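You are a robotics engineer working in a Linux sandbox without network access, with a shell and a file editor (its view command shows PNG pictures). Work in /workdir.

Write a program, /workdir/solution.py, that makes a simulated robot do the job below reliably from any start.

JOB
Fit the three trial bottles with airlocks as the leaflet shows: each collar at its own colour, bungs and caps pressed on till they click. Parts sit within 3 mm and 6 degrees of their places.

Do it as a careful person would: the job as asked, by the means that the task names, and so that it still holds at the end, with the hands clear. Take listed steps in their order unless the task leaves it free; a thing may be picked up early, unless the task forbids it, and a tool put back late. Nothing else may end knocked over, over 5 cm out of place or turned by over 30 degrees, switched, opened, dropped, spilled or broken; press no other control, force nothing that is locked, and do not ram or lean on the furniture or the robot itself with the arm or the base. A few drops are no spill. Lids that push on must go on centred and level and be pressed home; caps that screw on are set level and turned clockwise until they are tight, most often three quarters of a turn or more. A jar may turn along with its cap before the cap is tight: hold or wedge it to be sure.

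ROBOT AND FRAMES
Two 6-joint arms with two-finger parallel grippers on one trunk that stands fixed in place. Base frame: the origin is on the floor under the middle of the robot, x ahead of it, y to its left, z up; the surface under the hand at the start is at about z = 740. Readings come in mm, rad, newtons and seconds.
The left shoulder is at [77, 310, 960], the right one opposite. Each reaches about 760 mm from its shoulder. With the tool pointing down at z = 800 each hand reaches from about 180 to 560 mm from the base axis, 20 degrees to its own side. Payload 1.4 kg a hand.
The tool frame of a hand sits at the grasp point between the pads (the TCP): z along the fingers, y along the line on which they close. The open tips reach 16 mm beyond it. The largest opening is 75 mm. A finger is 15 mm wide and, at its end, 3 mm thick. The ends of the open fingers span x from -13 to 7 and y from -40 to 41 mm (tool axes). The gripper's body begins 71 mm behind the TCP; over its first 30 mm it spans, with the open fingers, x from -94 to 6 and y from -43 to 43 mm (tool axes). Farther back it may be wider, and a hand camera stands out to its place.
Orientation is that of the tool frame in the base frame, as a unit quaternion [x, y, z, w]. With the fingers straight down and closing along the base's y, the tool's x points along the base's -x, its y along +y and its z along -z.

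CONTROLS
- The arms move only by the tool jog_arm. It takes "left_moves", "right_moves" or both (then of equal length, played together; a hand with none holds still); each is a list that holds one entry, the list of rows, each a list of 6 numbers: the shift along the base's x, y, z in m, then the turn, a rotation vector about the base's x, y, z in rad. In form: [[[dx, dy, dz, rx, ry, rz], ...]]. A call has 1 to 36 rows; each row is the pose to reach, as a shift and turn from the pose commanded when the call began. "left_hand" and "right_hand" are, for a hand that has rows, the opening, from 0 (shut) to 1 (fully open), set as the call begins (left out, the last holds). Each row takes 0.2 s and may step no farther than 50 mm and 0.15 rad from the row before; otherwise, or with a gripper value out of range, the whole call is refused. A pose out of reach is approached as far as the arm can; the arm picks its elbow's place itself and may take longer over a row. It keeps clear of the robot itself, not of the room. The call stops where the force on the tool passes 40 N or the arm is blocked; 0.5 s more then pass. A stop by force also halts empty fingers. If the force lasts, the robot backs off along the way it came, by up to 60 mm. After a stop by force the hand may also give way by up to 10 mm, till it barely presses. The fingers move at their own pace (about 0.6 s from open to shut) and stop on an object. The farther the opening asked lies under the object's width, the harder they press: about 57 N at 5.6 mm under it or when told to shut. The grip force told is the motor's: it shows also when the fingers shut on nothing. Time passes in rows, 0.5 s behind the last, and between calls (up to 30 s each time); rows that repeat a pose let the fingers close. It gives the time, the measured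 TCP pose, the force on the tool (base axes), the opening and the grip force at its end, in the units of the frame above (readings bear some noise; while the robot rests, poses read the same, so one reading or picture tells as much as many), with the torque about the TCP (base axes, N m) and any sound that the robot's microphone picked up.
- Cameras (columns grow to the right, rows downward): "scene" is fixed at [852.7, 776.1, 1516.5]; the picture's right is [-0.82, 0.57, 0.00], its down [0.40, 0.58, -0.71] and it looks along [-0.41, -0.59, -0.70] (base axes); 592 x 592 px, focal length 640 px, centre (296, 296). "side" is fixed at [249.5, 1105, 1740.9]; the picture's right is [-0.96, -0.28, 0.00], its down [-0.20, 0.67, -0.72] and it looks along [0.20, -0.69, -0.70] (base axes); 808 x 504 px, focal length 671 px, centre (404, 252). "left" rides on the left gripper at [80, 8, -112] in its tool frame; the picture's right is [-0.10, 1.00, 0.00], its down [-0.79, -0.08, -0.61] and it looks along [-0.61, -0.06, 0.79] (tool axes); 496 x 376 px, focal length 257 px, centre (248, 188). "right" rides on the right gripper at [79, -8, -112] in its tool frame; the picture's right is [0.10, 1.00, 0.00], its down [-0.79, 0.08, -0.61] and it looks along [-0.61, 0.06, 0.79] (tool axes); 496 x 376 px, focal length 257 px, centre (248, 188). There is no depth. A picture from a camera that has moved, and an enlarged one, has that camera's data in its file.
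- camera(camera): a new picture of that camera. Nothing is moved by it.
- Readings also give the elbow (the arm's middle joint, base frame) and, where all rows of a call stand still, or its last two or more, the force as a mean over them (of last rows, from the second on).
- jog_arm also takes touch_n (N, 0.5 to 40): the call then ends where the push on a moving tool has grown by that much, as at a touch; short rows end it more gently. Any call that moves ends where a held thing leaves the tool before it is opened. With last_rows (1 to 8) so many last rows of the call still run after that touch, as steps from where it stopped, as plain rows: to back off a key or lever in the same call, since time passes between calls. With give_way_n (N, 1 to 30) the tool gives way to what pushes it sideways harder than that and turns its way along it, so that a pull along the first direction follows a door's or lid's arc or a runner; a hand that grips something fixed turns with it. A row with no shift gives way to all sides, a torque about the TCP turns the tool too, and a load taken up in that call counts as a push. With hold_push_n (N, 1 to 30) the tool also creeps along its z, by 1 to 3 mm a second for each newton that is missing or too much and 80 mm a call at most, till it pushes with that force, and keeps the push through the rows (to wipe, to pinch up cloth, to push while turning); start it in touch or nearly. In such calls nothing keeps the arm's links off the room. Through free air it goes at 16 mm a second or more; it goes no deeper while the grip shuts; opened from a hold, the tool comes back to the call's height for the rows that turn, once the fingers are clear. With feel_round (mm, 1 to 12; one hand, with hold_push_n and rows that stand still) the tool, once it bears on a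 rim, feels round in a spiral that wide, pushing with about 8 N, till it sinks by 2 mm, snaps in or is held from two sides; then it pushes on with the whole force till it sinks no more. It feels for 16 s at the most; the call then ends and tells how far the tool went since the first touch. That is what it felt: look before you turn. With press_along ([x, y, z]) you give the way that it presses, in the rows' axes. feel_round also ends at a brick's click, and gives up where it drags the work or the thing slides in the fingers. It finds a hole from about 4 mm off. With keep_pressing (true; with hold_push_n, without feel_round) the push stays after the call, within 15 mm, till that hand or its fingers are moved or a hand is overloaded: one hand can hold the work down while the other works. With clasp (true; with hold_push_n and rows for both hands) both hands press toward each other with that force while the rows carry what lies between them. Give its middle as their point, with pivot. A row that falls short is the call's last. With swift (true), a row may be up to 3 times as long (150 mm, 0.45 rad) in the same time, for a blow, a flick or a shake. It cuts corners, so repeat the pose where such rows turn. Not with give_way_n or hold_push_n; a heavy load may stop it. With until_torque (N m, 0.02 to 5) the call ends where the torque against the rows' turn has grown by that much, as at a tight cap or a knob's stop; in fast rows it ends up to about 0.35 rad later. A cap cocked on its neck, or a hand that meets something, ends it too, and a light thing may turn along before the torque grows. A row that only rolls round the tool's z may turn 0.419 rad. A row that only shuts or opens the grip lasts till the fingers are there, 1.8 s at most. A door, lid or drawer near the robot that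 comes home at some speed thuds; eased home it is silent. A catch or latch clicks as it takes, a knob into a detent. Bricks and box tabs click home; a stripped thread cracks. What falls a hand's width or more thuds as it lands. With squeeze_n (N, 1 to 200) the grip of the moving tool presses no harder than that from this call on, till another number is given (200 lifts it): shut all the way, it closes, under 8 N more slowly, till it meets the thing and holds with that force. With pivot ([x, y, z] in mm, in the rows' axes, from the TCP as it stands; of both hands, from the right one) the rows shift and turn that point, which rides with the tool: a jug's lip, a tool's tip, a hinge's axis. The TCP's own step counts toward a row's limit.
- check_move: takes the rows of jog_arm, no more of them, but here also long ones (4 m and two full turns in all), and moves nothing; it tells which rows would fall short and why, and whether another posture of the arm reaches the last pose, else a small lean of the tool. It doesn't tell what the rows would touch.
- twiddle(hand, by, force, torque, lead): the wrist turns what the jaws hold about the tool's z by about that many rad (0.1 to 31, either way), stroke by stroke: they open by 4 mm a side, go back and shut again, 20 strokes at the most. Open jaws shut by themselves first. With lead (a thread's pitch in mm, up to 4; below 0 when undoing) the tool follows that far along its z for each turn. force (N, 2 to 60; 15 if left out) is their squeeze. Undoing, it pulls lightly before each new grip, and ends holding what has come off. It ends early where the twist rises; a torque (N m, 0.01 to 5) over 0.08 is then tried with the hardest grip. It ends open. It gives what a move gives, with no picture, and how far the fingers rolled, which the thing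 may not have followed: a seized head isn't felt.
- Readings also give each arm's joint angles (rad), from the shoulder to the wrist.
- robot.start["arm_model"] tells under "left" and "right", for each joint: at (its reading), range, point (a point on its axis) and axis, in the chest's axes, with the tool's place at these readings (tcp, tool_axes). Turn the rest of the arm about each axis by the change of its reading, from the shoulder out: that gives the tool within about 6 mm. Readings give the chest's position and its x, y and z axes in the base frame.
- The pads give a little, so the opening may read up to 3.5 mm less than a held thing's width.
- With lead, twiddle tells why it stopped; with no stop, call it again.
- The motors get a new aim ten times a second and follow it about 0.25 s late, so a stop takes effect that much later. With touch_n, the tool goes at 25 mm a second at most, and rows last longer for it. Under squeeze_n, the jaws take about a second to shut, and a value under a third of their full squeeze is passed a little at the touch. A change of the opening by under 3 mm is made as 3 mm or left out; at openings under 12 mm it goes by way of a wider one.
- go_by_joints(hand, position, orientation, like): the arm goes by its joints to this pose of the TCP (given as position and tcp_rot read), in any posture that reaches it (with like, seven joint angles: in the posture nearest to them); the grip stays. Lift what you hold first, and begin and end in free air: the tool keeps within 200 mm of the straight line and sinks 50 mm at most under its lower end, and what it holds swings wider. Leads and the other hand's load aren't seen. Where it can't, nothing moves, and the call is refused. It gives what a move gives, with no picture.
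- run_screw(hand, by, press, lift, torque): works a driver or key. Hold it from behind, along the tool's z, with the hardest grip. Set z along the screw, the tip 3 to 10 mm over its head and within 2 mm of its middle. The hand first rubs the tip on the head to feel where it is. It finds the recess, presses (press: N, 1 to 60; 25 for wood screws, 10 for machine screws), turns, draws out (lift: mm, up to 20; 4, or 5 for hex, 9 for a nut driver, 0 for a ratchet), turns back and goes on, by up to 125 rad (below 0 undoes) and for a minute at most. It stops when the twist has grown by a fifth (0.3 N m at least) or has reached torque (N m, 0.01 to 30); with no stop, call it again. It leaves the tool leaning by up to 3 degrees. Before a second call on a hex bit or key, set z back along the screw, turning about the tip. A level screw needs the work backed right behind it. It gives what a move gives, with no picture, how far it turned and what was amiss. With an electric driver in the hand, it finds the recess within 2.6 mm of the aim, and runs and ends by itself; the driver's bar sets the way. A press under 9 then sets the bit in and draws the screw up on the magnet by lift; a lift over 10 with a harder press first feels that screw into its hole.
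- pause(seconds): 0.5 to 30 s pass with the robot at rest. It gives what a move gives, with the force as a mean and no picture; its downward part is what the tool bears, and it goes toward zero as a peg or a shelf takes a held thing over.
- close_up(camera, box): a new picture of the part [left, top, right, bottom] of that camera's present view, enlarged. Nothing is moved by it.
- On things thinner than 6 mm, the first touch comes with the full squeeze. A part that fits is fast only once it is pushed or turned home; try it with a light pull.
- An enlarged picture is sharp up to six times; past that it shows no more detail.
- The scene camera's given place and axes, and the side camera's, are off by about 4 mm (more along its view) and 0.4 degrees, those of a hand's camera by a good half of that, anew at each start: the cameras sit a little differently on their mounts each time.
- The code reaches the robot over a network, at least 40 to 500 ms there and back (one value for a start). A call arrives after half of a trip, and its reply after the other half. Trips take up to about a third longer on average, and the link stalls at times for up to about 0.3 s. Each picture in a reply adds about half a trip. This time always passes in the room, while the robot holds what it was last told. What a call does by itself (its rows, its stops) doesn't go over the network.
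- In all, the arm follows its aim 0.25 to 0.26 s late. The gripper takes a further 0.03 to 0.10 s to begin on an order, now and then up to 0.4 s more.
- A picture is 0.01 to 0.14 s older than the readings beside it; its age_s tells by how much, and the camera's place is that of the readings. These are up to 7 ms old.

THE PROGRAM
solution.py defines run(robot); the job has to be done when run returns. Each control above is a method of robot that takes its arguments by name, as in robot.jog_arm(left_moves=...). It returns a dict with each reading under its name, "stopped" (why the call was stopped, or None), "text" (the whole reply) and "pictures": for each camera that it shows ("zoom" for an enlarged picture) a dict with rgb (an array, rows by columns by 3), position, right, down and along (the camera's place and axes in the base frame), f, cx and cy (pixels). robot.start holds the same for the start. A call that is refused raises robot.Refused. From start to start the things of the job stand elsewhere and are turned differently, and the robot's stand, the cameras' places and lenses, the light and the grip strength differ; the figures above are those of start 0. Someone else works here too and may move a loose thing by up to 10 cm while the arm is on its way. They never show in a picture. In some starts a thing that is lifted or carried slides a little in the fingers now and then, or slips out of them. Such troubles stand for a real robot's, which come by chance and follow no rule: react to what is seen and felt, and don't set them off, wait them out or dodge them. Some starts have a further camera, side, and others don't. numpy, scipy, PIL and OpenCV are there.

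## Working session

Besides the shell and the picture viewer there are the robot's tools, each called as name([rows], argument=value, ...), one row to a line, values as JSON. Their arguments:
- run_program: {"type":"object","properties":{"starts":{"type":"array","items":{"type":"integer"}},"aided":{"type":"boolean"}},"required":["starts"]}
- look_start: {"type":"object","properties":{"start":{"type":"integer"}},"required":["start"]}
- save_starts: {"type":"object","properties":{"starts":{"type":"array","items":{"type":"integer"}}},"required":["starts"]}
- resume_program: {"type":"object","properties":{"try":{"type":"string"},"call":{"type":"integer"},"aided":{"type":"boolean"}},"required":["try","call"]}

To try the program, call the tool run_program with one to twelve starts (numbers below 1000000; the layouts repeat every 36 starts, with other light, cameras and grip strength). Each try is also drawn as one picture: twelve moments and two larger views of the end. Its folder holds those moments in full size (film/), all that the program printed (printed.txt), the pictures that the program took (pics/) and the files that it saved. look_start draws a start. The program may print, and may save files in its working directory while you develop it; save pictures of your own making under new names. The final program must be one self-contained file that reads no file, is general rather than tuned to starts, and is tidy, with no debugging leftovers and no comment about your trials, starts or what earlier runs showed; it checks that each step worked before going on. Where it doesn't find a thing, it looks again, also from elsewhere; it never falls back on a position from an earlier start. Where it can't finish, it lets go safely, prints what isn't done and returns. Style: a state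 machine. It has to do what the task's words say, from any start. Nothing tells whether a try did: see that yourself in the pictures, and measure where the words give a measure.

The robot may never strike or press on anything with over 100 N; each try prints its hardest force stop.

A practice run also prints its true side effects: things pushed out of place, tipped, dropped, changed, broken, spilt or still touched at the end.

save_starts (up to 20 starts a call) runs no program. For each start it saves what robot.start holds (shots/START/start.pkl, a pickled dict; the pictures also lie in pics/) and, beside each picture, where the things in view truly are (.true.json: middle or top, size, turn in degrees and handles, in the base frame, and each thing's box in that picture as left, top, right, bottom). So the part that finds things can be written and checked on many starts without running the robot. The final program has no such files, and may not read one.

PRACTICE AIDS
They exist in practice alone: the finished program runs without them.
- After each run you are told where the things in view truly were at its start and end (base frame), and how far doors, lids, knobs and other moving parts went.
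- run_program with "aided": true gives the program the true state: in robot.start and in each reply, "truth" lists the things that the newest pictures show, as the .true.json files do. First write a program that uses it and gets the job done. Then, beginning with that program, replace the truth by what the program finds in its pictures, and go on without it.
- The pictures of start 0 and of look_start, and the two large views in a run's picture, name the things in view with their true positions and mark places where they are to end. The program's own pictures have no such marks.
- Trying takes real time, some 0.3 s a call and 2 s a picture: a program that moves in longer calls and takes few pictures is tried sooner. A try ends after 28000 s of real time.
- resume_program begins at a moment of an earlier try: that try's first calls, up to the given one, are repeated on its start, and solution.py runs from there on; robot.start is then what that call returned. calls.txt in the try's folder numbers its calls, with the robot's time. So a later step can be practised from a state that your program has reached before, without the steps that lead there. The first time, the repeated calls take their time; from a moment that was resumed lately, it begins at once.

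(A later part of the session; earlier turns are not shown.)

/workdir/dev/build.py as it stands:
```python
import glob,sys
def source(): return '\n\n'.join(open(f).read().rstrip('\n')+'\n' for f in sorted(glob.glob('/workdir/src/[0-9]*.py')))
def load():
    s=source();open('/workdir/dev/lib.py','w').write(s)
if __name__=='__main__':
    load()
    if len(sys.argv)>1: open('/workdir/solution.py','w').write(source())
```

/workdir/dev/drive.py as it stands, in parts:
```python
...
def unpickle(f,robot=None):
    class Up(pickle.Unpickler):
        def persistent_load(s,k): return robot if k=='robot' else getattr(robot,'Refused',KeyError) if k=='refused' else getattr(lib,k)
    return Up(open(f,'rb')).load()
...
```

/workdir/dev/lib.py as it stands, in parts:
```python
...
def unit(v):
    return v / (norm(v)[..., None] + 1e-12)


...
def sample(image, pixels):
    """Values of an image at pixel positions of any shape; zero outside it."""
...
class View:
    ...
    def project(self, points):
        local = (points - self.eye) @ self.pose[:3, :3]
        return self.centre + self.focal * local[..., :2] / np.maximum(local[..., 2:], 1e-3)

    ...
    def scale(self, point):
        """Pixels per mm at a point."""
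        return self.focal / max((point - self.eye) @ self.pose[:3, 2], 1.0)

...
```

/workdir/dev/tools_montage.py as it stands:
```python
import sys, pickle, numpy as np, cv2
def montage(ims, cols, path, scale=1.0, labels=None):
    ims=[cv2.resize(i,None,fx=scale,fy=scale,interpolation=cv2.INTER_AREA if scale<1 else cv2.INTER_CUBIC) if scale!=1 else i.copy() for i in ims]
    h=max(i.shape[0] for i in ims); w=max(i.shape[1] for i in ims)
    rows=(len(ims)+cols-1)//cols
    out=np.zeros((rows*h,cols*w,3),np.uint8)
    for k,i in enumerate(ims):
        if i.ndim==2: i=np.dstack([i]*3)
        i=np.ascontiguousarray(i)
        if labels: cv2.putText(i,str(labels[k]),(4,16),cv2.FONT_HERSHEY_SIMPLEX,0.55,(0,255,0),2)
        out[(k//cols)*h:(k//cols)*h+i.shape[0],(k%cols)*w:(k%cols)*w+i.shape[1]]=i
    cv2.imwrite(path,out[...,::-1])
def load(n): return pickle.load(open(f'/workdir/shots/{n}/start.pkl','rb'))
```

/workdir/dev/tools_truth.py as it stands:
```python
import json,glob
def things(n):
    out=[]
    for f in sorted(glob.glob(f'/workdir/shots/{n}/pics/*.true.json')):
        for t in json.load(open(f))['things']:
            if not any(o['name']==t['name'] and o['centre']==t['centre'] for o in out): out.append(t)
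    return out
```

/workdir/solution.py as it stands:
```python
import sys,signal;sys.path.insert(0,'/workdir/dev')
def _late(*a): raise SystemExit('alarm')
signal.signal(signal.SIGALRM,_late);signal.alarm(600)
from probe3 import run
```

```bash
cd /workdir; cat src/75_looking* src/80_job*; cat dev/drive.py
```

```text
# ---------------------------------------------------------------------------------------------
# Close looks at the work in hand
# ---------------------------------------------------------------------------------------------

def solid(things):
    """Those things whose shapes are known well enough to tell what they hide."""
    return [thing for thing in things if thing.kind != "kit"]


def pinched(part):
    """A part in the tool's frame, centred and set straight as flat fingers do it."""
    across = part.axis[1]
    lean = np.cross(part.axis, np.sign(across) * EY if abs(across) > 0.8 else unit(part.axis * [1, 0, 1]))
    return part.at(nudge(part.pose, np.r_[-part.place[1] * EY, lean]))


def as_seen(arm):
    """The held part where it is now, flattened as much as the fingers' opening shows."""
    load = arm.load()
    if load.kind == "bung" and abs(arm.held.axis[1]) < 0.5:
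        load.shape = Squashed(BUNG, arm.held.pose[1, :3], np.clip((arm.width + 0.7) / (2 * BUNG.radius), 0.5, 1))
    return load


def in_fingers(arm, shifts, turn_about_y):
    """A prior on a held part: it may slide between the fingers and turn about their line."""
    return leeway((shifts, 0.4, shifts), np.array([0.7 * DEG, turn_about_y, 0.7 * DEG]), arm.pose())


def regard(arm, view):
    """Find anew how the held part sits in the fingers; returns how sure that is."""
    arm.held = pinched(arm.held)
    load, tool = as_seen(arm), arm.pose()
    pivot, towards = tool @ shift(10 * UP), unit(view.eye - load.place)
    guesses = [load.at(shift(nearer * towards) @ pivot @ turn(EY, angle) @ inverse(pivot) @ load.pose)
               for angle in np.array([0, -7, 7, -15, 15, -26, 26]) * DEG for nearer in (0, -4, 4)]
    coarse = view.around(load.place, load.shape.bound + 25, 45 / load.shape.bound)
    guesses = sorted((coarse.slide(guess, 9) for guess in guesses), key=lambda guess: -guess.score)[:3]
    guesses = [load] + [load.at(tool @ pinched(guess.at(inverse(tool) @ guess.pose)).pose) for guess in guesses]
    seen = max((fit(guess, in_fingers(arm, 3, 6 * DEG), [view], (2, 1.5, 1, 1, 0.7, 0.5)) for guess in guesses),
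               key=merit)
    arm.held = arm.held.at(inverse(tool) @ seen.thing.pose)
    return merit(seen)


def sight_loose(rig, arm, thing):
    """A loose part as it truly lies. A small difference is put down to the arm's error."""
    others = solid(other for other in rig.bench.things() if other is not thing)
    seen = look_closely(thing, rig.views(arm, thing.corners, 22), others)
    if merit(seen) < PARTS[thing.kind].sure:
        raise Hitch(f"the {thing.kind} is not where it was")
    found = grounded(seen.thing, others)
    moved = (found.place - thing.place) * [1, 1, 0]
    if norm(moved) < 10:
        found = found.at(shift(-moved) @ found.pose)
    arm.trim = arm.trim + found.place - seen.thing.place
    return found


def sight_base(rig, arm, job, base, afresh):
    """Fit the held part and its base together; returns the base as this arm sees it."""
    load = arm.load()
    views = rig.views(arm, np.vstack([load.corners, load.corners - (PARTS[job[0]].depth + 25) * UP]), 10)
    others = [thing for thing in rig.bench.fitted.values() if thing is not rig.bench.base(*job)]
    if afresh:
        regard(arm, views[0])
        coarse = views[0].around(load.place - 30 * UP, load.shape.bound + 45, 1.5)
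        base = coarse.slide(base, 9, others + [arm.load()])
    reaches = (3, 2, 1.5, 1, 0.7, 0.5) if afresh else (1.5, 1, 0.7, 0.5)
    load, base = fit_together([as_seen(arm), base], [in_fingers(arm, 1.5, 3 * DEG), leeway(3, DEG)],
                              views, reaches, others)
    arm.held = arm.held.at(inverse(arm.pose()) @ load.thing.pose)
    if merit(base) < 0.2:
        raise Hitch(f"the {base.thing.kind} for the {job[0]} is not where it was")
    return base.thing


def sight_seated(rig, arm, job, base):
    """Fit a part that has been let go on its seat together with its base; returns both Fits."""
    bench = rig.bench
    part = Thing(job[0], PARTS[job[0]].shape, bench.seat_on(base, job))
    views = rig.views(arm, np.vstack([part.corners, part.corners - 20 * UP]), 12)
    others = [thing for key, thing in bench.fitted.items() if key != job and thing is not bench.base(*job)]
    views[0].doubt = 3.0
    slid = shift(views[0].pose[:3, :2] @ first_slack([part, base], views[0], others)[:2])
    views[0].doubt = 0.05
    return fit_together([part.at(slid @ part.pose), base.at(slid @ base.pose)], [leeway(3, 4 * DEG), leeway(3, DEG)],
                        views, (2.5, 2, 1.5, 1, 0.7, 0.5), others)
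# ---------------------------------------------------------------------------------------------
# The job, as a state machine
# ---------------------------------------------------------------------------------------------

MOST_STEPS, MOST_HITCHES_IN_A_ROW = 900, 4
PRESS_FORCES = (12, 20, 28, 36, 45, 55)


class Job:
    """Each state is a method that does one step, checks it, and returns the next state."""

    def __init__(self, robot):
        self.bench = Bench()
        self.rig = Rig(robot, self.bench)
        self.refusal = robot.Refused
        self.router = self.route = self.arm = self.base = self.origin = self.sought = None
        self.calibrated, self.hitches, self.tries = False, 0, 0

    def run(self):
        state = self.calibrate
        for _ in range(MOST_STEPS):
            state = self.step(state)
            if state is None:
                return
        self.finish()

    def step(self, state):
        try:
            return state()
        except (Hitch, self.refusal) as hitch:
            print(f"Trying again: {hitch}.")
            if isinstance(hitch, Slip):
                self.sought = hitch.part
            self.hitches += 1
            return self.recover if self.hitches < MOST_HITCHES_IN_A_ROW else self.finish

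    def calibrate(self):
        rig = self.rig
        for arm in rig.arms:
            rig.park(arm)
        rig.pin_stand()
        rig.calibrate_scene()
        for arm in rig.arms:
            rig.calibrate(arm)
            rig.park(arm)
        offset = shift(np.mean([arm.errors[6:9] for arm in rig.arms], axis=0))
        self.bench.trunk = [thing.at(offset @ thing.pose) for thing in TRUNK]
        self.calibrated = True
        return self.survey

    def survey(self):
        rig, bench = self.rig, self.bench
        views = rig.sweep(rig.arms[0]) + rig.sweep(rig.arms[1]) + rig.overview()
        if bench.furniture is UNSURVEYED:
            bench.furniture = find_furniture(views, bench.stand)
        bench.loose = []
        bench.loose = find_parts([kind for kind, _ in bench.unfitted()], views, bench.things(), bench.bounds())
        return self.choose

    def choose(self):
        """Decide which part is moved next, by which arm, and where to."""
        for arm in self.rig.arms:
            arm.trim = np.zeros(3)
        self.sought = None
        kinds = dict.fromkeys(kind for kind, _ in self.bench.due())
        if not kinds:
            return self.finish
        routers = {kind: Router(self.rig.arms, self.bench, kind) for kind in kinds}
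        routes = [routers[thing.kind].route(thing) for thing in self.bench.loose if thing.kind in kinds]
        route = min(routes, key=lambda route: route.cost, default=None)
        if route is None or not np.isfinite(route.cost):
            raise Hitch(f"no {' or '.join(kinds)} is in reach")
        self.route, self.router = route, routers[route.thing.kind]
        return self.approach

    def approach(self):
        """Bring the hand before the part, and look again till the grip is settled."""
        rig, loose = self.rig, self.bench.loose
        for _ in range(4):
            route = self.route
            arm, self.arm, self.sought = route.arm, route.arm, route.thing
            arm.grip(route.width + 2 * FINGER_ROOM)
            rig.bring(arm, route.tool @ shift(-route.back * UP))
            thing = self.sought = loose[loose.index(route.thing)] = sight_loose(rig, arm, route.thing)
            self.route = self.router.route(thing, keep=arm)
            if not np.isfinite(self.route.cost):
                raise Hitch(f"the {thing.kind} can't be gripped")
            ready = arm.solve(self.route.tool @ shift(-self.route.back * UP))[0]
            if self.route.arm is arm and travel(arm.joints, ready) < 25 and self.route.width == route.width:
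                return self.pick
        raise Hitch(f"the {thing.kind} would not stay in place")

    def pick(self):
        arm, route, thing = self.arm, self.route, self.route.thing
        before = route.tool @ shift((4 - route.back + 30) * UP)
        if not (arm.settle(before, 1.5) and arm.glide(route.tool, 7, touching=True)):
            raise Hitch(f"the hand was stopped before the {thing.kind}")
        if arm.short_of(route.tool) @ route.tool[:3, 2] > 4:
            raise Hitch(f"the fingers did not get round the {thing.kind}")
        arm.grip(0, PARTS[thing.kind].squeeze)
        if not -6 < arm.width - route.width < 3:
            raise Hitch(f"the {thing.kind} is not in the grip")
        arm.held, arm.held_width = pinched(thing.at(inverse(arm.pose()) @ thing.pose)), arm.width
        self.bench.loose.remove(thing)
        self.origin, self.tries, arm.snaps = thing.pose, 0, 0
        if not arm.glide(shift(LIFT * UP) @ arm.pose()):
            raise Hitch(f"the {thing.kind} could not be lifted")
        arm.trim = np.zeros(3)
        return self.carry

    def carry(self):
        """See how the part sits in the fingers, and take it to above its seat or rest."""
        arm, route, rig = self.arm, self.route, self.rig
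        view = rig.shoot(arm, arm.load().corners, 10) or rig.shoot(arm)
        view.doubt = 0.05
        regard(arm, view)
        grip, part = held_grip(arm), PARTS[arm.held.kind]
        if route.job is None:
            found, height = reach(arm, route.rest, grip, self.bench.obstacles(), RELEASE_ROOM, LIFT), LIFT - 14
        else:
            found, height = reach_seat(arm, self.bench, route.job, grip), part.depth - part.drop + HOVER
        if not np.isfinite(found.costs[0]):
            raise Hitch(f"the {arm.held.kind} sits badly in the grip")
        route.tool, route.back = found.tools[0], grip.backs[0]
        rig.bring(arm, shift((height + 14) * UP) @ route.tool)
        arm.glide(shift(height * UP) @ route.tool, 7)
        if route.job is None:
            return self.put_down
        self.base = self.bench.base(*route.job)
        return self.watch if part.fine else self.align

    def watch(self):
        """Bring the free hand's camera to bear on the gap between the part and its base."""
        load = self.arm.load()
        foot = apply(load.pose, -load.shape.height / 2 * UP)
        self.rig.watch(self.arm, np.vstack([circle_points(foot - down * UP, 19, 12)[0] for down in (3, 14)]))
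        return self.align

    def goal(self):
        """The tool's pose that seats the held part on its base as seen, and the way up from it."""
        seat, load = self.bench.seat_on(self.base, self.route.job), self.arm.load()
        seated = nudge(load.pose, np.r_[seat[:3, 3] - load.place, np.cross(load.axis, seat[:3, 2])])
        return seated @ inverse(self.arm.held.pose), seat[:3, 2]

    def align(self):
        """Bring the part to just over its seat, by sight."""
        arm, part = self.arm, PARTS[self.arm.held.kind]
        for look in range(5):
            self.base = sight_base(self.rig, arm, self.route.job, self.base, afresh=look == 0)
            tool, up = self.goal()
            foot = apply(arm.held.pose, -part.shape.height / 2 * UP)
            off = apply(arm.pose(), foot) - apply(tool, foot)
            if look and norm(np.cross(off, up)) < 0.6 + 0.2 * look and angle_between(arm.load().axis, up) < 2 * DEG:
                break
            arm.glide(shift((part.depth + 7 - look) * up) @ tool, 5)
        return self.insert

    def insert(self):
        """Lower the part into its seat, stage by stage; if it is held up, lift it and aim again."""
        arm, part = self.arm, PARTS[self.arm.held.kind]
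        tool, up = self.goal()
        end = part.drop + 1.5 * part.clicks
        for height in np.linspace(part.depth - 6, end, int((part.depth - end) / 9) + 1)[:-1].tolist() + [end]:
            target = shift(height * up) @ tool
            if not arm.glide(target, 4, touching=True) or arm.short_of(target) @ up < -3:
                self.tries += 1
                arm.glide(shift((part.depth + 12) * up) @ tool, 6)
                if self.tries > 2:
                    raise Hitch(f"the {arm.held.kind} would not go in")
                return self.align if self.rig.watcher else self.watch
        return self.release

    def release(self):
        arm, job = self.arm, self.route.job
        arm.grip(self.route.width + 2 * RELEASE_ROOM)
        self.bench.mark_fitted(*job)
        arm.glide(arm.pose() @ shift(-self.route.back * UP))
        return self.press if PARTS[job[0]].clicks and not arm.snaps else self.check

    def press(self):
        """Press a bung or cap home with the finger tips, straight down, till it clicks."""
        bench, job = self.bench, self.route.job
        part, options = bench.fitted[job], []
        presses = presses_for(part.shape)
        for arm in self.rig.arms:
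            found = reach(arm, part.pose, presses, [thing for thing in bench.obstacles() if thing is not part], 0, 20,
                          near=arm.joints if arm is self.arm else None)
            costs = found.costs + presses.costs + 3 * (arm is not self.arm)
            options.append((costs.min(), arm, inverse(part.pose) @ found.tools[costs.argmin()]))
        cost, arm, touch = min(options, key=lambda option: option[0])
        if not np.isfinite(cost):
            raise Hitch(f"the {part.kind} can't be pressed")
        self.arm = arm
        self.rig.bring(arm, shift(32 * UP) @ part.pose @ touch)
        arm.grip(PRESS_OPENING)
        seen, base = sight_seated(self.rig, arm, job, bench.base(*job))
        tool, self.base = shift(seen.thing.place - part.place) @ part.pose @ touch, base.thing
        arm.settle(shift(8 * UP) @ tool, 1.5)
        arm.glide(shift(-UP) @ tool, 4, touching=True)
        arm.snaps = 0
        for aim in [arm.leaning_aim(fingertip(tool), -force * UP) for force in PRESS_FORCES]:
            if not arm.jog(arm.timed([arm.aim, aim], 8) + [aim]) or arm.snaps:
                break
        arm.glide(shift(32 * UP) @ tool, 8)
        if not arm.snaps:
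            raise Hitch(f"the {part.kind} did not click")
        return self.check

    def check(self):
        """Look whether the part sits as it should."""
        job = self.route.job
        seen, base = sight_seated(self.rig, self.arm, job, self.base)
        self.hitches = 0
        return self.choose

    def put_down(self):
        arm, route = self.arm, self.route
        arm.glide(shift(8 * UP) @ route.tool, 8)
        arm.glide(shift(-2 * UP) @ route.tool, 3, touching=True)
        self.bench.loose.append(arm.held.at(route.rest))
        arm.grip(route.width + 2 * RELEASE_ROOM)
        arm.glide(arm.pose() @ shift(-route.back * UP))
        return self.choose

    def recover(self):
        """Get clear after a hitch, and look for what may have moved."""
        if self.arm is not None and self.arm.held is not None:
            return self.set_aside
        for arm in self.rig.arms:
            self.rig.withdraw(arm)
        if not self.calibrated:
            return self.calibrate
        return self.survey if self.hitches > 1 or self.sought is None else self.search

    def set_aside(self):
        """Choose a place to put the held part down at."""
        arm, bench = self.arm, self.bench
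        self.rig.withdraw(arm)
        grip, tilts = held_grip(arm), PARTS[arm.held.kind].rests + PARTS[arm.held.kind].tilts * (self.hitches > 1)
        sites = [(self.origin, 5.0), *rest_sites(bench, arm.held, tilts)]
        costs = [reach(arm, site, grip, bench.obstacles(), RELEASE_ROOM, LIFT).costs[0] + cost for site, cost in sites]
        self.route.job, self.route.rest = None, sites[np.argmin(costs)][0]
        return self.carry

    def search(self):
        """Look for the sought part round where it was last."""
        rig, bench, thing = self.rig, self.bench, self.sought
        bench.loose = [other for other in bench.loose if other is not thing]
        x, y, _ = thing.place
        area = grid((x - 125, x + 125), (y - 125, y + 125), [TABLE_TOP + 25])
        rig.face(self.arm, area, (300, 360, 420, 500))
        views = [rig.shoot(self.arm, (area + corner) / 2, 25) for corner in area] + [rig.shoot(self.arm)]
        rig.park(self.arm)
        views = [view for view in views + [rig.shoot(rig.scene, area, 20)] if view is not None]
        found = find_parts([thing.kind], views, bench.things(), (area[0, :2] - 25, area[-1, :2] + 25))
        if not found or found[0].score < PARTS[thing.kind].sure:
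            return self.survey
        bench.loose += found
        return self.choose

    def finish(self):
        for arm in self.rig.arms:
            self.rig.park(arm)


def run(robot):
    Job(robot).run()
"""Development driver: logs, overlays and checkpoints round the Job."""
import lib,pickle,time,os,sys,json,traceback
from lib import *
np.set_printoptions(precision=1,suppress=True,linewidth=200)
U=np.array([1,1,1,57.3,57.3,57.3])
class Proxy:
    def __init__(s,robot): s.r=robot;s.start=robot.start;s.Refused=robot.Refused;s.n=0;s.last=None
    def __getattr__(s,k):
        if k.startswith('__'): raise AttributeError(k)
        def call(**kw): s.n+=1;s.last=getattr(s.r,k)(**kw);return s.last
        return call
def remake(picture,pose,doubt,screens):
    v=View(picture,pose);v.doubt=doubt;v.screens=screens;return v
class Pk(pickle.Pickler):
    def reducer_override(s,o):
        if isinstance(o,View): return remake,(dict(rgb=o.rgb,f=o.focal,cx=o.centre[0],cy=o.centre[1]),o.pose,o.doubt,o.screens)
        return NotImplemented
    def persistent_id(s,o):
        if isinstance(o,Proxy): return 'robot'
        if isinstance(o,type) and o.__name__=='Refused': return 'refused'
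        if o is UNSURVEYED: return 'UNSURVEYED'
        if isinstance(o,(Lathe,Block)): return next((k for k,v in vars(lib).items() if v is o),None)
def unpickle(f,robot=None):
    class Up(pickle.Unpickler):
        def persistent_load(s,k): return robot if k=='robot' else getattr(robot,'Refused',KeyError) if k=='refused' else getattr(lib,k)
    return Up(open(f,'rb')).load()
def overlay(name,things,views,others=()):
    ims=[]
    for v in views:
        im=v.rgb.copy()
        for i,t in enumerate(things):
            for u in v.outline(t,t.shape.step*1.3,list(others)+[x for x in things if x is not t])[1]: cv2.circle(im,(int(u[0]),int(u[1])),1,[(0,255,0),(255,0,255),(0,255,255)][i%3],-1)
        ims.append(cv2.resize(im,None,fx=376/im.shape[0],fy=376/im.shape[0],interpolation=cv2.INTER_AREA))
    if ims: cv2.imwrite(name,np.hstack(ims)[...,::-1])
def run(robot):
    out=open('out.txt','w');R=Proxy(robot);os.makedirs('ov',exist_ok=True);os.makedirs('ck',exist_ok=True)
    def P(*a): print(*a,file=out,flush=True)
    lib.print=lambda *a:(P('##',*a),print(*a))
    cfg=json.load(open('/workdir/tmp/cfg.json')) if os.path.exists('/workdir/tmp/cfg.json') else {}
    if robot.start['clock']>1:
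        job,name,R.n=unpickle(cfg['resume'],R);state=getattr(job,name);exec(cfg.get('patch',''))
    else: job=Job(R);state=job.calibrate
    cur=[''];JL=[]
    jog=Arm.jog
    def jog2(a,path,**kw):
        try: return jog(a,path,**kw)
        finally:
            t=a.reply['text'];extra=[l for l in t.split('\n') if not l.startswith(('left_','right_','clock','chest','left joints','right joints','stops so far'))]
            if extra or cur[0] in cfg.get('verbose',[]):
                P('    jog',R.n,a.name[0],a.pose()[:3,3],'lag',twist_between(a.pose(),a.pose(path[-1]))[:3],'F',np.array(a.reply[a.name+'_force']),'w',a.width,a.reply[a.name+'_grip_force'],*extra)
    Arm.jog=jog2
    go=Arm.go
    def go2(a,corners,pace=42.0,touching=False):
        q0=a.joints;pl=a.play.copy();r=go(a,corners,pace,touching)
        JL.append((R.n,cur[0],a.name,q0,np.array(corners),a.joints.copy(),a.aim.copy(),pl,pace,touching,r));pickle.dump(JL,open('jogs.pkl','wb'));return r
    Arm.go=go2
    rg=lib.regard
    def rg2(a,view):
        h=a.held;m=rg(a,view);P('    regard',R.n,h.kind,'m%.2f'%m,'d',twist_between(h.pose,a.held.pose)*U)
        if cur[0]=='carry': overlay('ov/%04d_regard.jpg'%R.n,[lib.as_seen(a)],[view])
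        return m
    lib.regard=rg2
    ft=lib.fit_together;last=[None]
    def ft2(things,pr,views,reaches,others=()):
        F=ft(things,pr,views,reaches,others);last[0]=(things,F,views,others)
        if {sys._getframe(1).f_code.co_name,sys._getframe(2).f_code.co_name if len(things)==1 and sys._getframe(2).f_code.co_name=='look_closely' else ''}&{'sight_base','look_closely','sight_seated'}:
            nm='%04d_%s_%s'%(R.n,cur[0],F[0].thing.kind.split()[-1]);overlay('ov/%s.jpg'%nm,[f.thing for f in F],views,others)
            Pk(open('ov/%s.pkl'%nm,'wb')).dump((things,F,views,others))
            P('    fit',R.n,*['%s m%.2f/%d d%s'%(f.thing.kind,f.match,f.seen,twist_between(t.pose,f.thing.pose)*U) for t,f in zip(things,F)],
              *(['rel',apply(inverse(F[1].thing.pose),F[0].thing.place),'%.1f deg'%(angle_between(F[0].thing.axis,F[1].thing.axis)/DEG)] if len(F)>1 else []))
        return F
    lib.fit_together=ft2
    fp=lib.find_parts
    def fp2(w,V,known,b):
        if len(V)>15 and not os.path.exists('data.pkl'):
            pickle.dump(([('scene' if v.size[0]==592 else 'hand',v.picture,v.pose,v.screens[4:]) for v in V],job.bench.stand.pose,{a.name:(a.errors,a.sightings,a.mount) for a in job.rig.arms},job.rig.scene.errors),open('data.pkl','wb'))
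        r=fp(w,V,known,b);P('    found',len(V),'; '.join('%s %s t%d %.2f'%(t.kind,t.place.round().astype(int),angle_between(t.axis,UP)/DEG,t.score) for t in r));return r
    lib.find_parts=fp2
    t0=time.time()
    while state is not None:
        cur[0]=state.__name__;n0=R.n
        if cur[0] in('choose','align','insert','recover','carry','press','check','survey'): Pk(open('ck/%04d_%s.pkl'%(R.n,cur[0]),'wb')).dump((job,cur[0],R.n))
        P('%s call %d t=%.0f real=%.0f cpu=%.0f'%(cur[0],R.n,max(a.reply['clock'] for a in job.rig.arms),time.time()-t0,time.process_time()))
        state=job.step(state);r=job.route
        if cur[0] in('choose','approach') and r is not None and state is not None and state.__name__!='recover':
            P('    route %s %s t%d %s cost %.1f slant %d tilt %d back %d trim %s ->'%(r.thing.kind,r.thing.place,angle_between(r.thing.axis,UP)/DEG,r.arm.name,r.cost,angle_between(-r.tool[:3,2],r.thing.axis)/DEG,angle_between(-r.tool[:3,2],UP)/DEG,r.back,r.arm.trim),r.job or r.rest[:3,2:].T.ravel())
        if cfg.get('until') and len(job.bench.fitted)>=cfg['until'] and state is not None and state.__name__=='choose': state=job.finish
    P('END fitted',len(job.bench.fitted),'hitches',job.hitches,'real=%.0f cpu=%.0f'%(time.time()-t0,time.process_time()))
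```

View /workdir/start0/pics/000_scene.png

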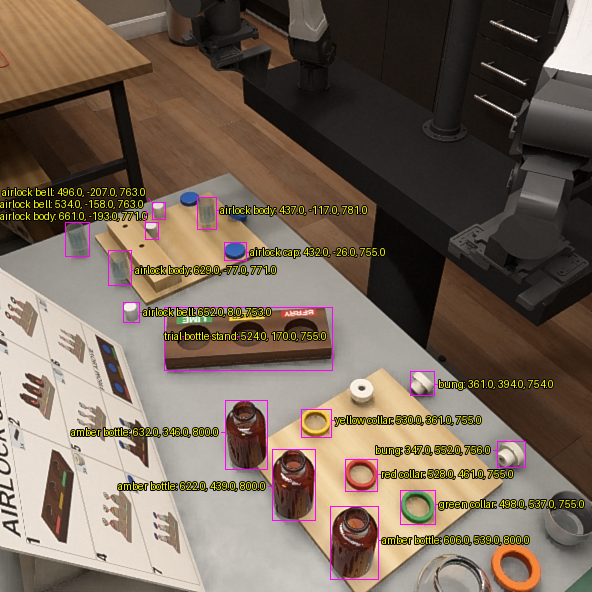

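```bash
cd /workdir; ls tmp | head -80; ls runs | tail -30; ls runs/025_start7/ov; cat dev/o.sh dev/m.py; cat dev/probe3.py
```

```text
a.png
a0.png
a21.png
b.png
cal.pkl
cal2.pkl
cfg.json
furn0.pkl
furn12.pkl
furn21.pkl
furn27.pkl
furn33.pkl
furn7.pkl
layouts.txt
m.jpg
m0.png
m1.png
m2.png
m3.png
o1
o2
parts0.pkl
parts12.pkl
parts21.pkl
parts27.pkl
parts33.pkl
parts7.pkl
prof.pkl
006_start6
007_start0
008_start0
009_start0
009_start6
010_start8
011_start18
011_start2
011_start21
011_start33
012_start33
013_start2
014_start2
015_start2
016_start0
016_start12
016_start21
016_start27
016_start33
016_start7
017_start7
018_start7
019_start7
020_start7
021_start7
022_start7
023_start7
024_start7
025_start7
026_start7
0346_approach_body.jpg
0346_approach_body.pkl
0352_regard.jpg
0358_align_body.jpg
0358_align_body.pkl
0362_align_body.jpg
0362_align_body.pkl
0366_align_body.jpg
0366_align_body.pkl
0370_align_body.jpg
0370_align_body.pkl
0375_align_body.jpg
0375_align_body.pkl
0379_align_body.jpg
0379_align_body.pkl
0383_align_body.jpg
0383_align_body.pkl
0387_align_body.jpg
0387_align_body.pkl
0391_align_body.jpg
0391_align_body.pkl
0400_check_body.jpg
0400_check_body.pkl
0405_approach_body.jpg
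0405_approach_body.pkl
0410_regard.jpg
0416_align_body.jpg
0416_align_body.pkl
0420_align_body.jpg
0420_align_body.pkl
0424_align_body.jpg
0424_align_body.pkl
0428_align_body.jpg
0428_align_body.pkl
0432_align_body.jpg
0432_align_body.pkl
0441_check_body.jpg
0441_check_body.pkl
#!/bin/bash
cat /workdir/runs/$1*/out.txt | cut -c1-170 | grep -v '^\(pick\|carry\|release\|approach\|align\|insert\|watch\|choose\|check\|press\) '
import sys,glob,cv2,numpy as np
d=glob.glob('/workdir/runs/%s*'%sys.argv[1])[0];ims=[]
for n in sys.argv[2:]:
    f=sorted(glob.glob(d+'/ov/%04d_*.jpg'%int(n)))[-1];im=cv2.imread(f);cv2.putText(im,f.split('/')[-1][:-4],(4,16),0,.5,(0,0,255),1);ims.append(im)
w=max(i.shape[1] for i in ims);ims=[np.pad(i,((0,0),(0,w-i.shape[1]),(0,0))) for i in ims]
if len(ims)>3 and w<1000:
    ims+=[ims[0]*0]*(len(ims)%2);ims=[np.hstack(ims[i:i+2]) for i in range(0,len(ims),2)]
cv2.imwrite('/workdir/tmp/m.jpg',np.vstack(ims))
from drive import *
import glob
np.set_printoptions(precision=2,suppress=True,linewidth=200)
def run(robot):
    R=Proxy(robot);job,name,R.n=unpickle('/workdir/runs/025_start7/ck/0413_align.pkl',R)
    arm=job.arm;rig=job.rig;out=open('out.txt','w');base=job.base;rng=np.random.default_rng(1);L=[]
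    P0=shift(3*UP)@arm.pose()
    def look():
        nonlocal base
        v=rig.shoot(arm,base.corners,10);v.doubt=.05
        b=v.around(base.place,45,1.5).slide(base,7)
        return fit(b,leeway(3,.01*DEG),[v],(2,1.5,1,.7,.5),[arm.load()]).thing.place
    p0=look();base=base.at(shift(p0-base.place)@base.pose)
    for m in ('hold','same','dither'):
        E=[];V=[]
        for k in range(7):
            T=shift(np.r_[rng.uniform(-2,2,2),0])@P0;q=arm.solve(T)[0]
            if m=='hold': rows=arm.timed([arm.aim,q],5)+[q]*12
            if m=='same':
                pre=arm.solve(shift(12*UP)@T)[0]+np.array([.4,0,0,0,1.3,1.3])*DEG
                rows=arm.timed([arm.aim,pre],8)+[pre]+arm.timed([pre,q],4)+[q]
            if m=='dither':
                A=np.array([.3,.6,-.6,1.0,1.0,1.0])*DEG
                rows=[q+A*a for a in (1,1,-.85,-.85,.7,.7,-.55,-.55,.4,.4,-.25,-.25,.1,0,0)]
            arm.jog(rows);e=arm.pose()[:3,3]-T[:3,3];v=p0-look();E.append(e);V.append(v);L.append((m,q,arm.joints,e,v))
            print(m,'read err',e,'joint',(arm.joints-q)/DEG,'true-read',v,file=out)
        E=np.array(E);V=np.array(V);print('==',m,'read sd',E.std(0),'true-read sd',V.std(0),'true sd',(E+V).std(0),file=out)
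```

```bash
cd /workdir; python3 dev/m.py 025 358 400 441; dev/o.sh 025 | head -90
```

```text
    route body [ 520.1 -181.2  781.4] t0 right cost 3.3 slant 36 tilt 36 back 74 trim [0. 0. 0.] -> ('body', 'green')
    fit 346 body m0.38/769 d[ 0.1  0.1 -0.1 -0.2  0.3 -0. ]
    route body [ 520.1 -181.2  781.5] t0 right cost 3.5 slant 35 tilt 35 back 74 trim [-2.1  1.3  0.4] -> ('body', 'green')
    regard 352 body m0.40 d [ 0.   0.4 -1.1 -0.6 -0.5  0.4]
    regard 358 body m0.40 d [-0.  -0.3 -0.4  1.3  0.4 -1. ]
    fit 358 body m0.43/1500 d[-0.9 -0.7  0.3 -0.6  0.8 -0. ] bung m0.57/977 d[ 1.   0.3 -0.2  0.1 -0.7 -0.1] rel [ 1.7 -2.2 59.2] 2.8 deg
    fit 362 body m0.37/1439 d[-0.7  0.   0.6  0.9  0.3  0. ] bung m0.52/965 d[-0.6 -0.1  0.6 -0.1  0.  -0.1] rel [ 0.7 -1.  49.3] 0.4 deg
    fit 366 body m0.38/1429 d[ 0.8  0.7 -0.8 -0.  -0.9 -0. ] bung m0.46/983 d[-1.   0.8 -0.6 -0.1  0.3 -0. ] rel [-0.8  2.5 51.7] 1.6 deg
    fit 370 body m0.31/1484 d[-1.7 -1.6  0.2 -0.1  0.6 -0. ] bung m0.59/985 d[-1.  -2.4  0.3 -0.  -0.1 -0. ] rel [-1.1  0.1 49.4] 0.4 deg
    jog 371 r [499.   71.2 900.8] lag [-0.7 -2.3 -1.8] F [8.  6.9 3.6] w 30.6 11.1
    jog 372 r [495.7  69.3 915. ] lag [-1.5 -1.1  1.8] F [ 3.7  3.7 -1.1] w 30.6 11.1
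    regard 375 body m0.44 d [-2.   0.   0.5 -0.5 12.1  0.5]
    fit 375 body m0.32/1448 d[-1.3 -1.2  0.6  1.2 -0.9 -0. ] bung m0.61/983 d[ 0.8 -0.  -0.1 -0.2 -0.3 -0. ] rel [ 0.2 -0.2 57. ] 10.7 deg
    fit 379 body m0.28/1237 d[-0.3 -0.3 -0.1  1.3 -0.5  0. ] bung m0.62/915 d[-1.1  2.  -0.2  0.1  0.  -0. ] rel [ 2.3  0.  49.7] 0.8 deg
    fit 383 body m0.33/1257 d[-0.1 -0.7  0.1 -0.   0.1 -0. ] bung m0.48/936 d[ 0.7  0.2 -0.2 -0.   0.1 -0. ] rel [ 0.4 -2.6 50. ] 0.2 deg
    fit 387 body m0.31/1249 d[ 0.8  1.2 -0.   0.  -0.1 -0. ] bung m0.50/945 d[ 0.4 -0.7 -0.6  0.1  0.1 -0. ] rel [-2.2  0.2 50.4] 0.2 deg
    fit 391 body m0.32/1236 d[-0.3 -0.3 -0.1 -0.1  0.1  0. ] bung m0.54/939 d[ 1.  -1.  -0.2 -0.  -0.   0. ] rel [-1.2 -1.3 49. ] 0.4 deg
    jog 393 r [496.2  70.4 895.9] lag [ 1.  -1.1 -4.3] F [0.4 0.1 3. ] w 30.6 11.4
    jog 394 r [497.6  69.2 886.4] lag [-0.9  0.6 -2.6] F [-2.4 -1.5  2.6] w 30.6 10.8
    jog 395 r [496.8  70.9 880.4] lag [ 0.2 -1.4 -4.5] F [-1.  -1.4  4. ] w 30.6 10.6
    fit 400 body m0.33/1122 d[-1.4 -1.6  0.9 -1.4  0.2 -0. ] bung m0.40/695 d[-1.6 -2.2  1.5 -1.4 -1.8 -0. ] rel [ 0.1  0.9 21.7] 2.0 deg
    route body [ 672.8 -228.4  771.3] t1 right cost 5.2 slant 44 tilt 45 back 74 trim [0. 0. 0.] -> ('body', 'yellow')
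    fit 405 body m0.53/773 d[-0.8 -0.7  0.5 -0.4 -0.  -0. ]
    route body [ 672.8 -228.4  771.5] t0 right cost 5.5 slant 45 tilt 45 back 74 trim [-1.6 -5.1 -0.6] -> ('body', 'yellow')
    regard 410 body m0.47 d [-1.6  0.4 -3.6  0.5  0.4 -0.5]
    regard 416 body m0.48 d [ 0.2  0.5  0.4  0.4 -0.1 -0.4]
    fit 416 body m0.36/1395 d[-1.1 -0.9 -0.   0.2  0.4  0. ] bung m0.62/987 d[ 1.1  1.6 -1.2 -0.2 -0.7 -0. ] rel [ 0.  -3.9 58. ] 0.8 deg
    fit 420 body m0.44/1367 d[ 0.4  0.1  0.7 -0.2 -0.4 -0. ] bung m0.44/989 d[ 1.5 -0.1 -0.5 -0.1  0.1  0. ] rel [ 0.1 -1.1 51.1] 0.4 deg
    fit 424 body m0.48/1387 d[ 0.1 -0.2 -0.3 -0.2 -0.  -0. ] bung m0.41/984 d[-1.2 -0.1  0.1 -0.1  0.4 -0. ] rel [-1.   3.2 53.3] 0.8 deg
    fit 428 body m0.43/1394 d[-0.4 -0.1  0.3  0.2  0.2 -0. ] bung m0.52/990 d[ 0.4  0.9  0.3  0.6 -0.7 -0. ] rel [ 1.1 -0.5 47.7] 1.2 deg
    fit 432 body m0.39/1360 d[ 0.3 -0.1 -0.1  0.1  0.2  0. ] bung m0.55/978 d[-1.2  1.1  0.  -0.2  0.  -0. ] rel [ 2.3  0.9 46.9] 0.3 deg
    jog 434 r [483.6 156.1 901.1] lag [-1.1  1.4 -3.7] F [ -9.5 -10.9  -0.3] w 30.6 11.9
    jog 435 r [481.  155.2 890.5] lag [ 2.1  0.1 -2.8] F [0.3 2.1 3.2] w 30.6 12.4
    jog 436 r [482.8 153.8 882.8] lag [ 0.7  1.2 -3. ] F [-4.9 -6.7  0.2] w 30.6 11.9
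    fit 441 body m0.32/1147 d[-0.7 -1.8  0.5 -1.5 -0.5 -0.2] bung m0.52/664 d[-0.9 -1.5  0.8 -0.   0.4  0. ] rel [ 0.3  0.  22. ] 1.7 deg
finish call 441 t=658 real=130 cpu=10
END fitted 11 hitches 0 real=136 cpu=10
```

View /workdir/tmp/m.jpg

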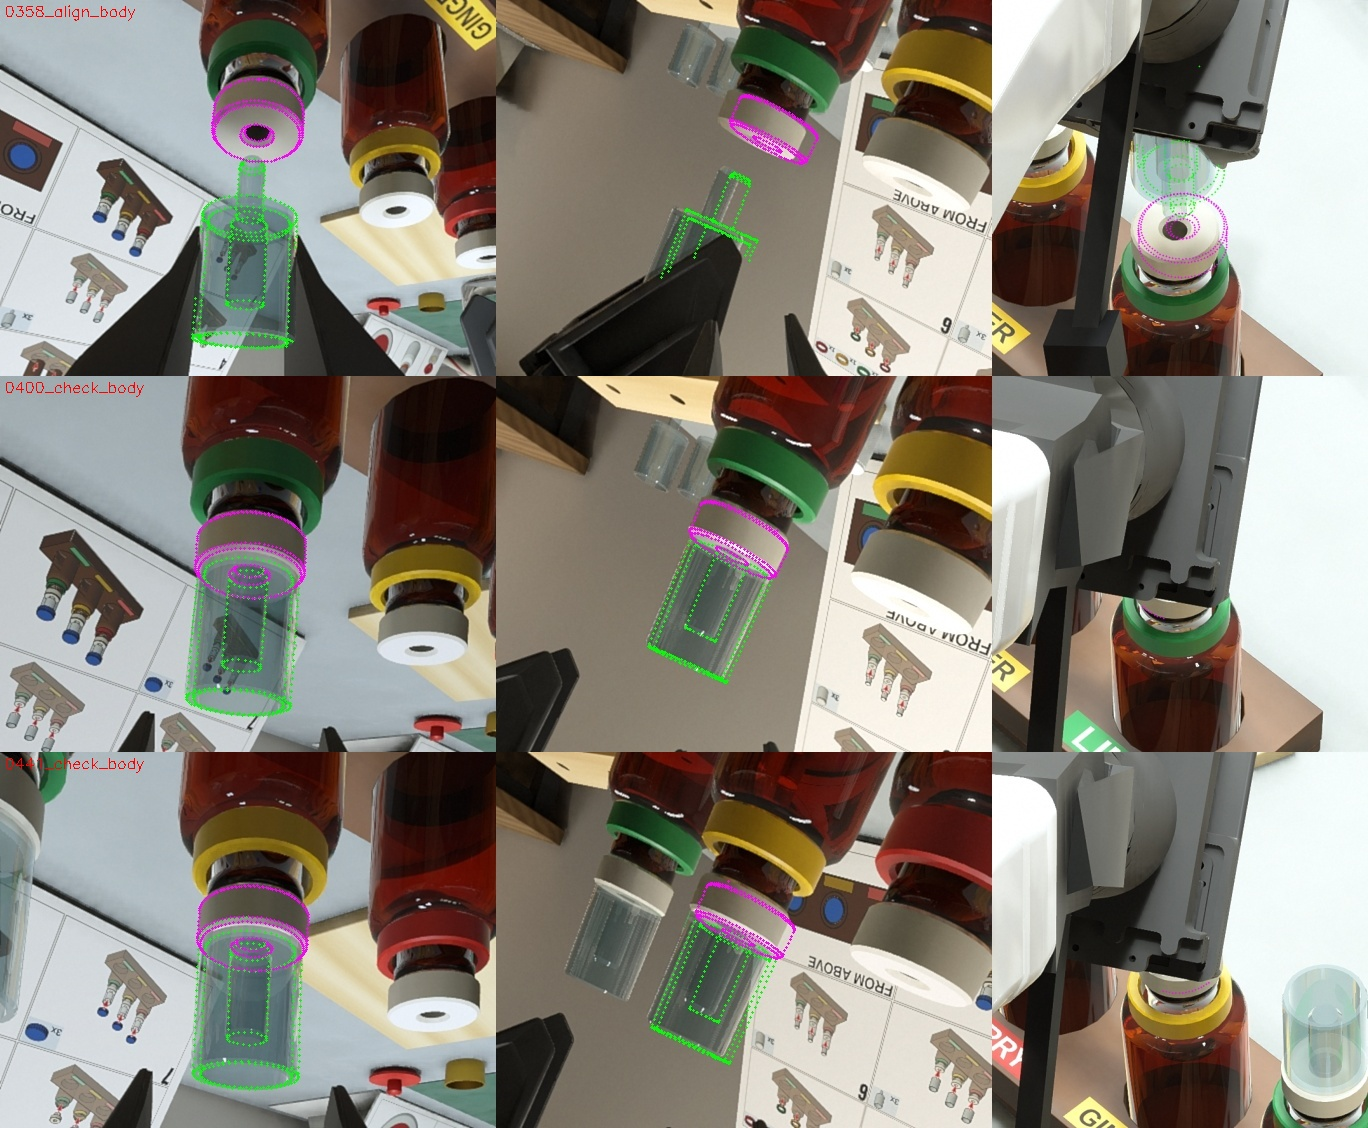

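```bash
cd /workdir; cat runs/026_start7/out.txt | cut -c1-160; cat dev/ed.py; cat dev/util.py
```

```text
hold read err [2.1  1.73 4.32] joint [-0.05 -0.04 -0.47 -0.3  -0.03 -0.06] true-read [ 0.11 -0.32  1.72]
hold read err [2.07 1.05 1.14] joint [-0.1   0.44 -0.92  0.2  -0.08 -0.12] true-read [ 0.88 -0.76  1.11]
hold read err [ 0.87 -0.05 -2.29] joint [-0.05  0.43 -0.36  0.12  0.03 -0.01] true-read [-0.65  0.33 -0.05]
hold read err [1.74 1.25 1.7 ] joint [-0.03  0.3  -0.74  0.07  0.1   0.14] true-read [-0.52  0.4   1.21]
hold read err [-1.   -1.85 -5.6 ] joint [-0.01  0.4   0.06  0.43  0.1   0.02] true-read [-0.23  0.07 -0.32]
hold read err [ 0.3  -0.43  0.31] joint [-0.03 -0.19  0.34 -0.27  0.06  0.05] true-read [ 0.37 -0.55  1.36]
hold read err [ 1.11 -0.24  0.38] joint [-0.1   0.1  -0.22  0.03 -0.07 -0.19] true-read [ 1.25 -1.33  1.21]
== hold read sd [1.03 1.14 2.92] true-read sd [0.66 0.58 0.71] true sd [1.34 1.28 3.59]
same read err [ 0.21 -2.5  -1.56] joint [-0.08  0.28 -0.54  0.97  0.36  0.18] true-read [-0.27  0.14  0.51]
same read err [-0.13 -2.26 -3.37] joint [-0.03  0.31 -0.19  0.63  0.45  0.36] true-read [ 0.17 -0.46  0.28]
same read err [-0.29 -1.84  1.33] joint [ 0.01  0.37 -1.36  1.73  0.52  0.48] true-read [0.07 0.01 0.89]
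same read err [-0.5  -1.77  0.59] joint [-0.09 -0.06 -0.25  0.74  0.01  0.29] true-read [0.1  0.15 1.46]
same read err [-0.38 -1.67 -0.92] joint [ 0.01  0.2  -0.47  0.85  0.37  0.25] true-read [-0.12  0.38  0.82]
same read err [-0.48 -1.43  3.24] joint [-0.03 -0.05 -0.83  1.21  0.19  0.24] true-read [-0.25  0.33  1.58]
same read err [-0.44 -2.11 -1.95] joint [-0.    0.23 -0.36  0.84  0.42  0.24] true-read [ 0.01 -0.12  0.45]
== same read sd [0.24 0.34 2.07] true-read sd [0.16 0.27 0.46] true sd [0.25 0.55 2.49]
dither read err [-1.44 -2.9  -4.17] joint [-0.09 -0.08  0.65  0.25 -0.11 -0.13] true-read [ 0.5  -0.89 -0.3 ]
dither read err [-0.38 -2.07 -3.78] joint [-0.13  0.2   0.13  0.34 -0.19 -0.16] true-read [ 0.57 -0.76 -0.23]
dither read err [1.38 0.29 1.82] joint [-0.11  0.58 -1.54  1.06 -0.17 -0.15] true-read [ 0.65 -0.64  1.06]
dither read err [-0.92 -0.97 -0.42] joint [ 0.01 -0.27  0.5  -0.06 -0.03 -0.2 ] true-read [ 1.1  -1.12  0.56]
dither read err [1.47 0.44 1.76] joint [-0.05  0.44 -1.18  0.71  0.07 -0.19] true-read [ 0.3  -0.1   0.95]
dither read err [ 0.16 -2.83 -3.58] joint [-0.16  0.28 -0.12  0.62  0.04 -0.11] true-read [-0.15 -0.16 -0.  ]
dither read err [1.5  0.07 1.59] joint [-0.11  0.29 -0.85  0.47 -0.07 -0.2 ] true-read [ 0.98 -1.13  0.75]
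== dither read sd [1.13 1.36 2.59] true-read sd [0.39 0.39 0.53] true sd [1.18 1.4  3.11]
def sub(f,a,b):
    f='/workdir/src/'+f if '/' not in f else f
    s=open(f).read();assert s.count(a)==1,(f,a,s.count(a));open(f,'w').write(s.replace(a,b))
def between(f,a,b,new):
    f='/workdir/src/'+f if '/' not in f else f
    s=open(f).read();i=s.index(a);j=len(s) if b is None else s.index(b,i+1);open(f,'w').write(s[:i]+new+s[j:])
import sys,json,glob,pickle,numpy as np,cv2
sys.path.insert(0,'/workdir/dev')
from tools_montage import *
from tools_truth import *
np.set_printoptions(precision=2,suppress=True,linewidth=170)
def loadpic(f):
    c={k:(np.array(v) if isinstance(v,list) else v) for k,v in json.load(open(f[:-4]+'.json')).items()}
    c['rgb']=cv2.imread(f)[...,::-1].copy();return c
def proj(c,X):
    D=np.asarray(X,float)-c['position'];z=D@c['along']
    return np.stack([c['cx']+c['f']*(D@c['right'])/z,c['cy']+c['f']*(D@c['down'])/z],-1)
def rectify(c,o,ex,ey,w,h,s):
    u,v=np.meshgrid((np.arange(int(w*s))+.5)/s-w/2,(np.arange(int(h*s))+.5)/s-h/2)
    P=proj(c,np.array(o)+u[...,None]*ex+v[...,None]*ey)-0.5
    return cv2.remap(c['rgb'],P[...,0].astype('f'),P[...,1].astype('f'),cv2.INTER_CUBIC)
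def save(p,im): cv2.imwrite(p,im[...,::-1])
```

```bash
cd /workdir/dev; python3 build.py; cat > t_b.py <<'X'
from drive import *
ims=[]
for f,k in (('0400_check_body',0),('0400_check_body',1),('0441_check_body',0),('0441_check_body',1),('0358_align_body',0),('0358_align_body',1)):
    th,F,V,O=unpickle('/workdir/runs/025_start7/ov/%s.pkl'%f)
    v=V[k];t=F[0].thing;c=v.project(t.place);s=v.scale(t.place)
    up=unit(v.project(t.place+t.axis)-c);right=np.array([-up[1],up[0]])
    print(f,k,s,v.size)
    g=np.stack(np.meshgrid(np.arange(-28,28,1/8),np.arange(45,-42,-1/8)),-1)
    im=sample(v.rgb,c+s*(g[...,:1]*right+g[...,1:]*up));ims.append(im)
cv2.imwrite('/workdir/tmp/a.png',np.vstack([np.hstack(ims[0::2]),np.hstack(ims[1::2])])[...,::-1])
X
python3 t_b.py
```

```text
0400_check_body 0 3.2079629589307777 [496 376]
0400_check_body 1 2.7707271051535476 [496 376]
0441_check_body 0 3.2397549577216394 [496 376]
0441_check_body 1 2.7753538251790792 [496 376]
0358_align_body 0 2.987270061236652 [496 376]
0358_align_body 1 2.362811763246445 [496 376]
```

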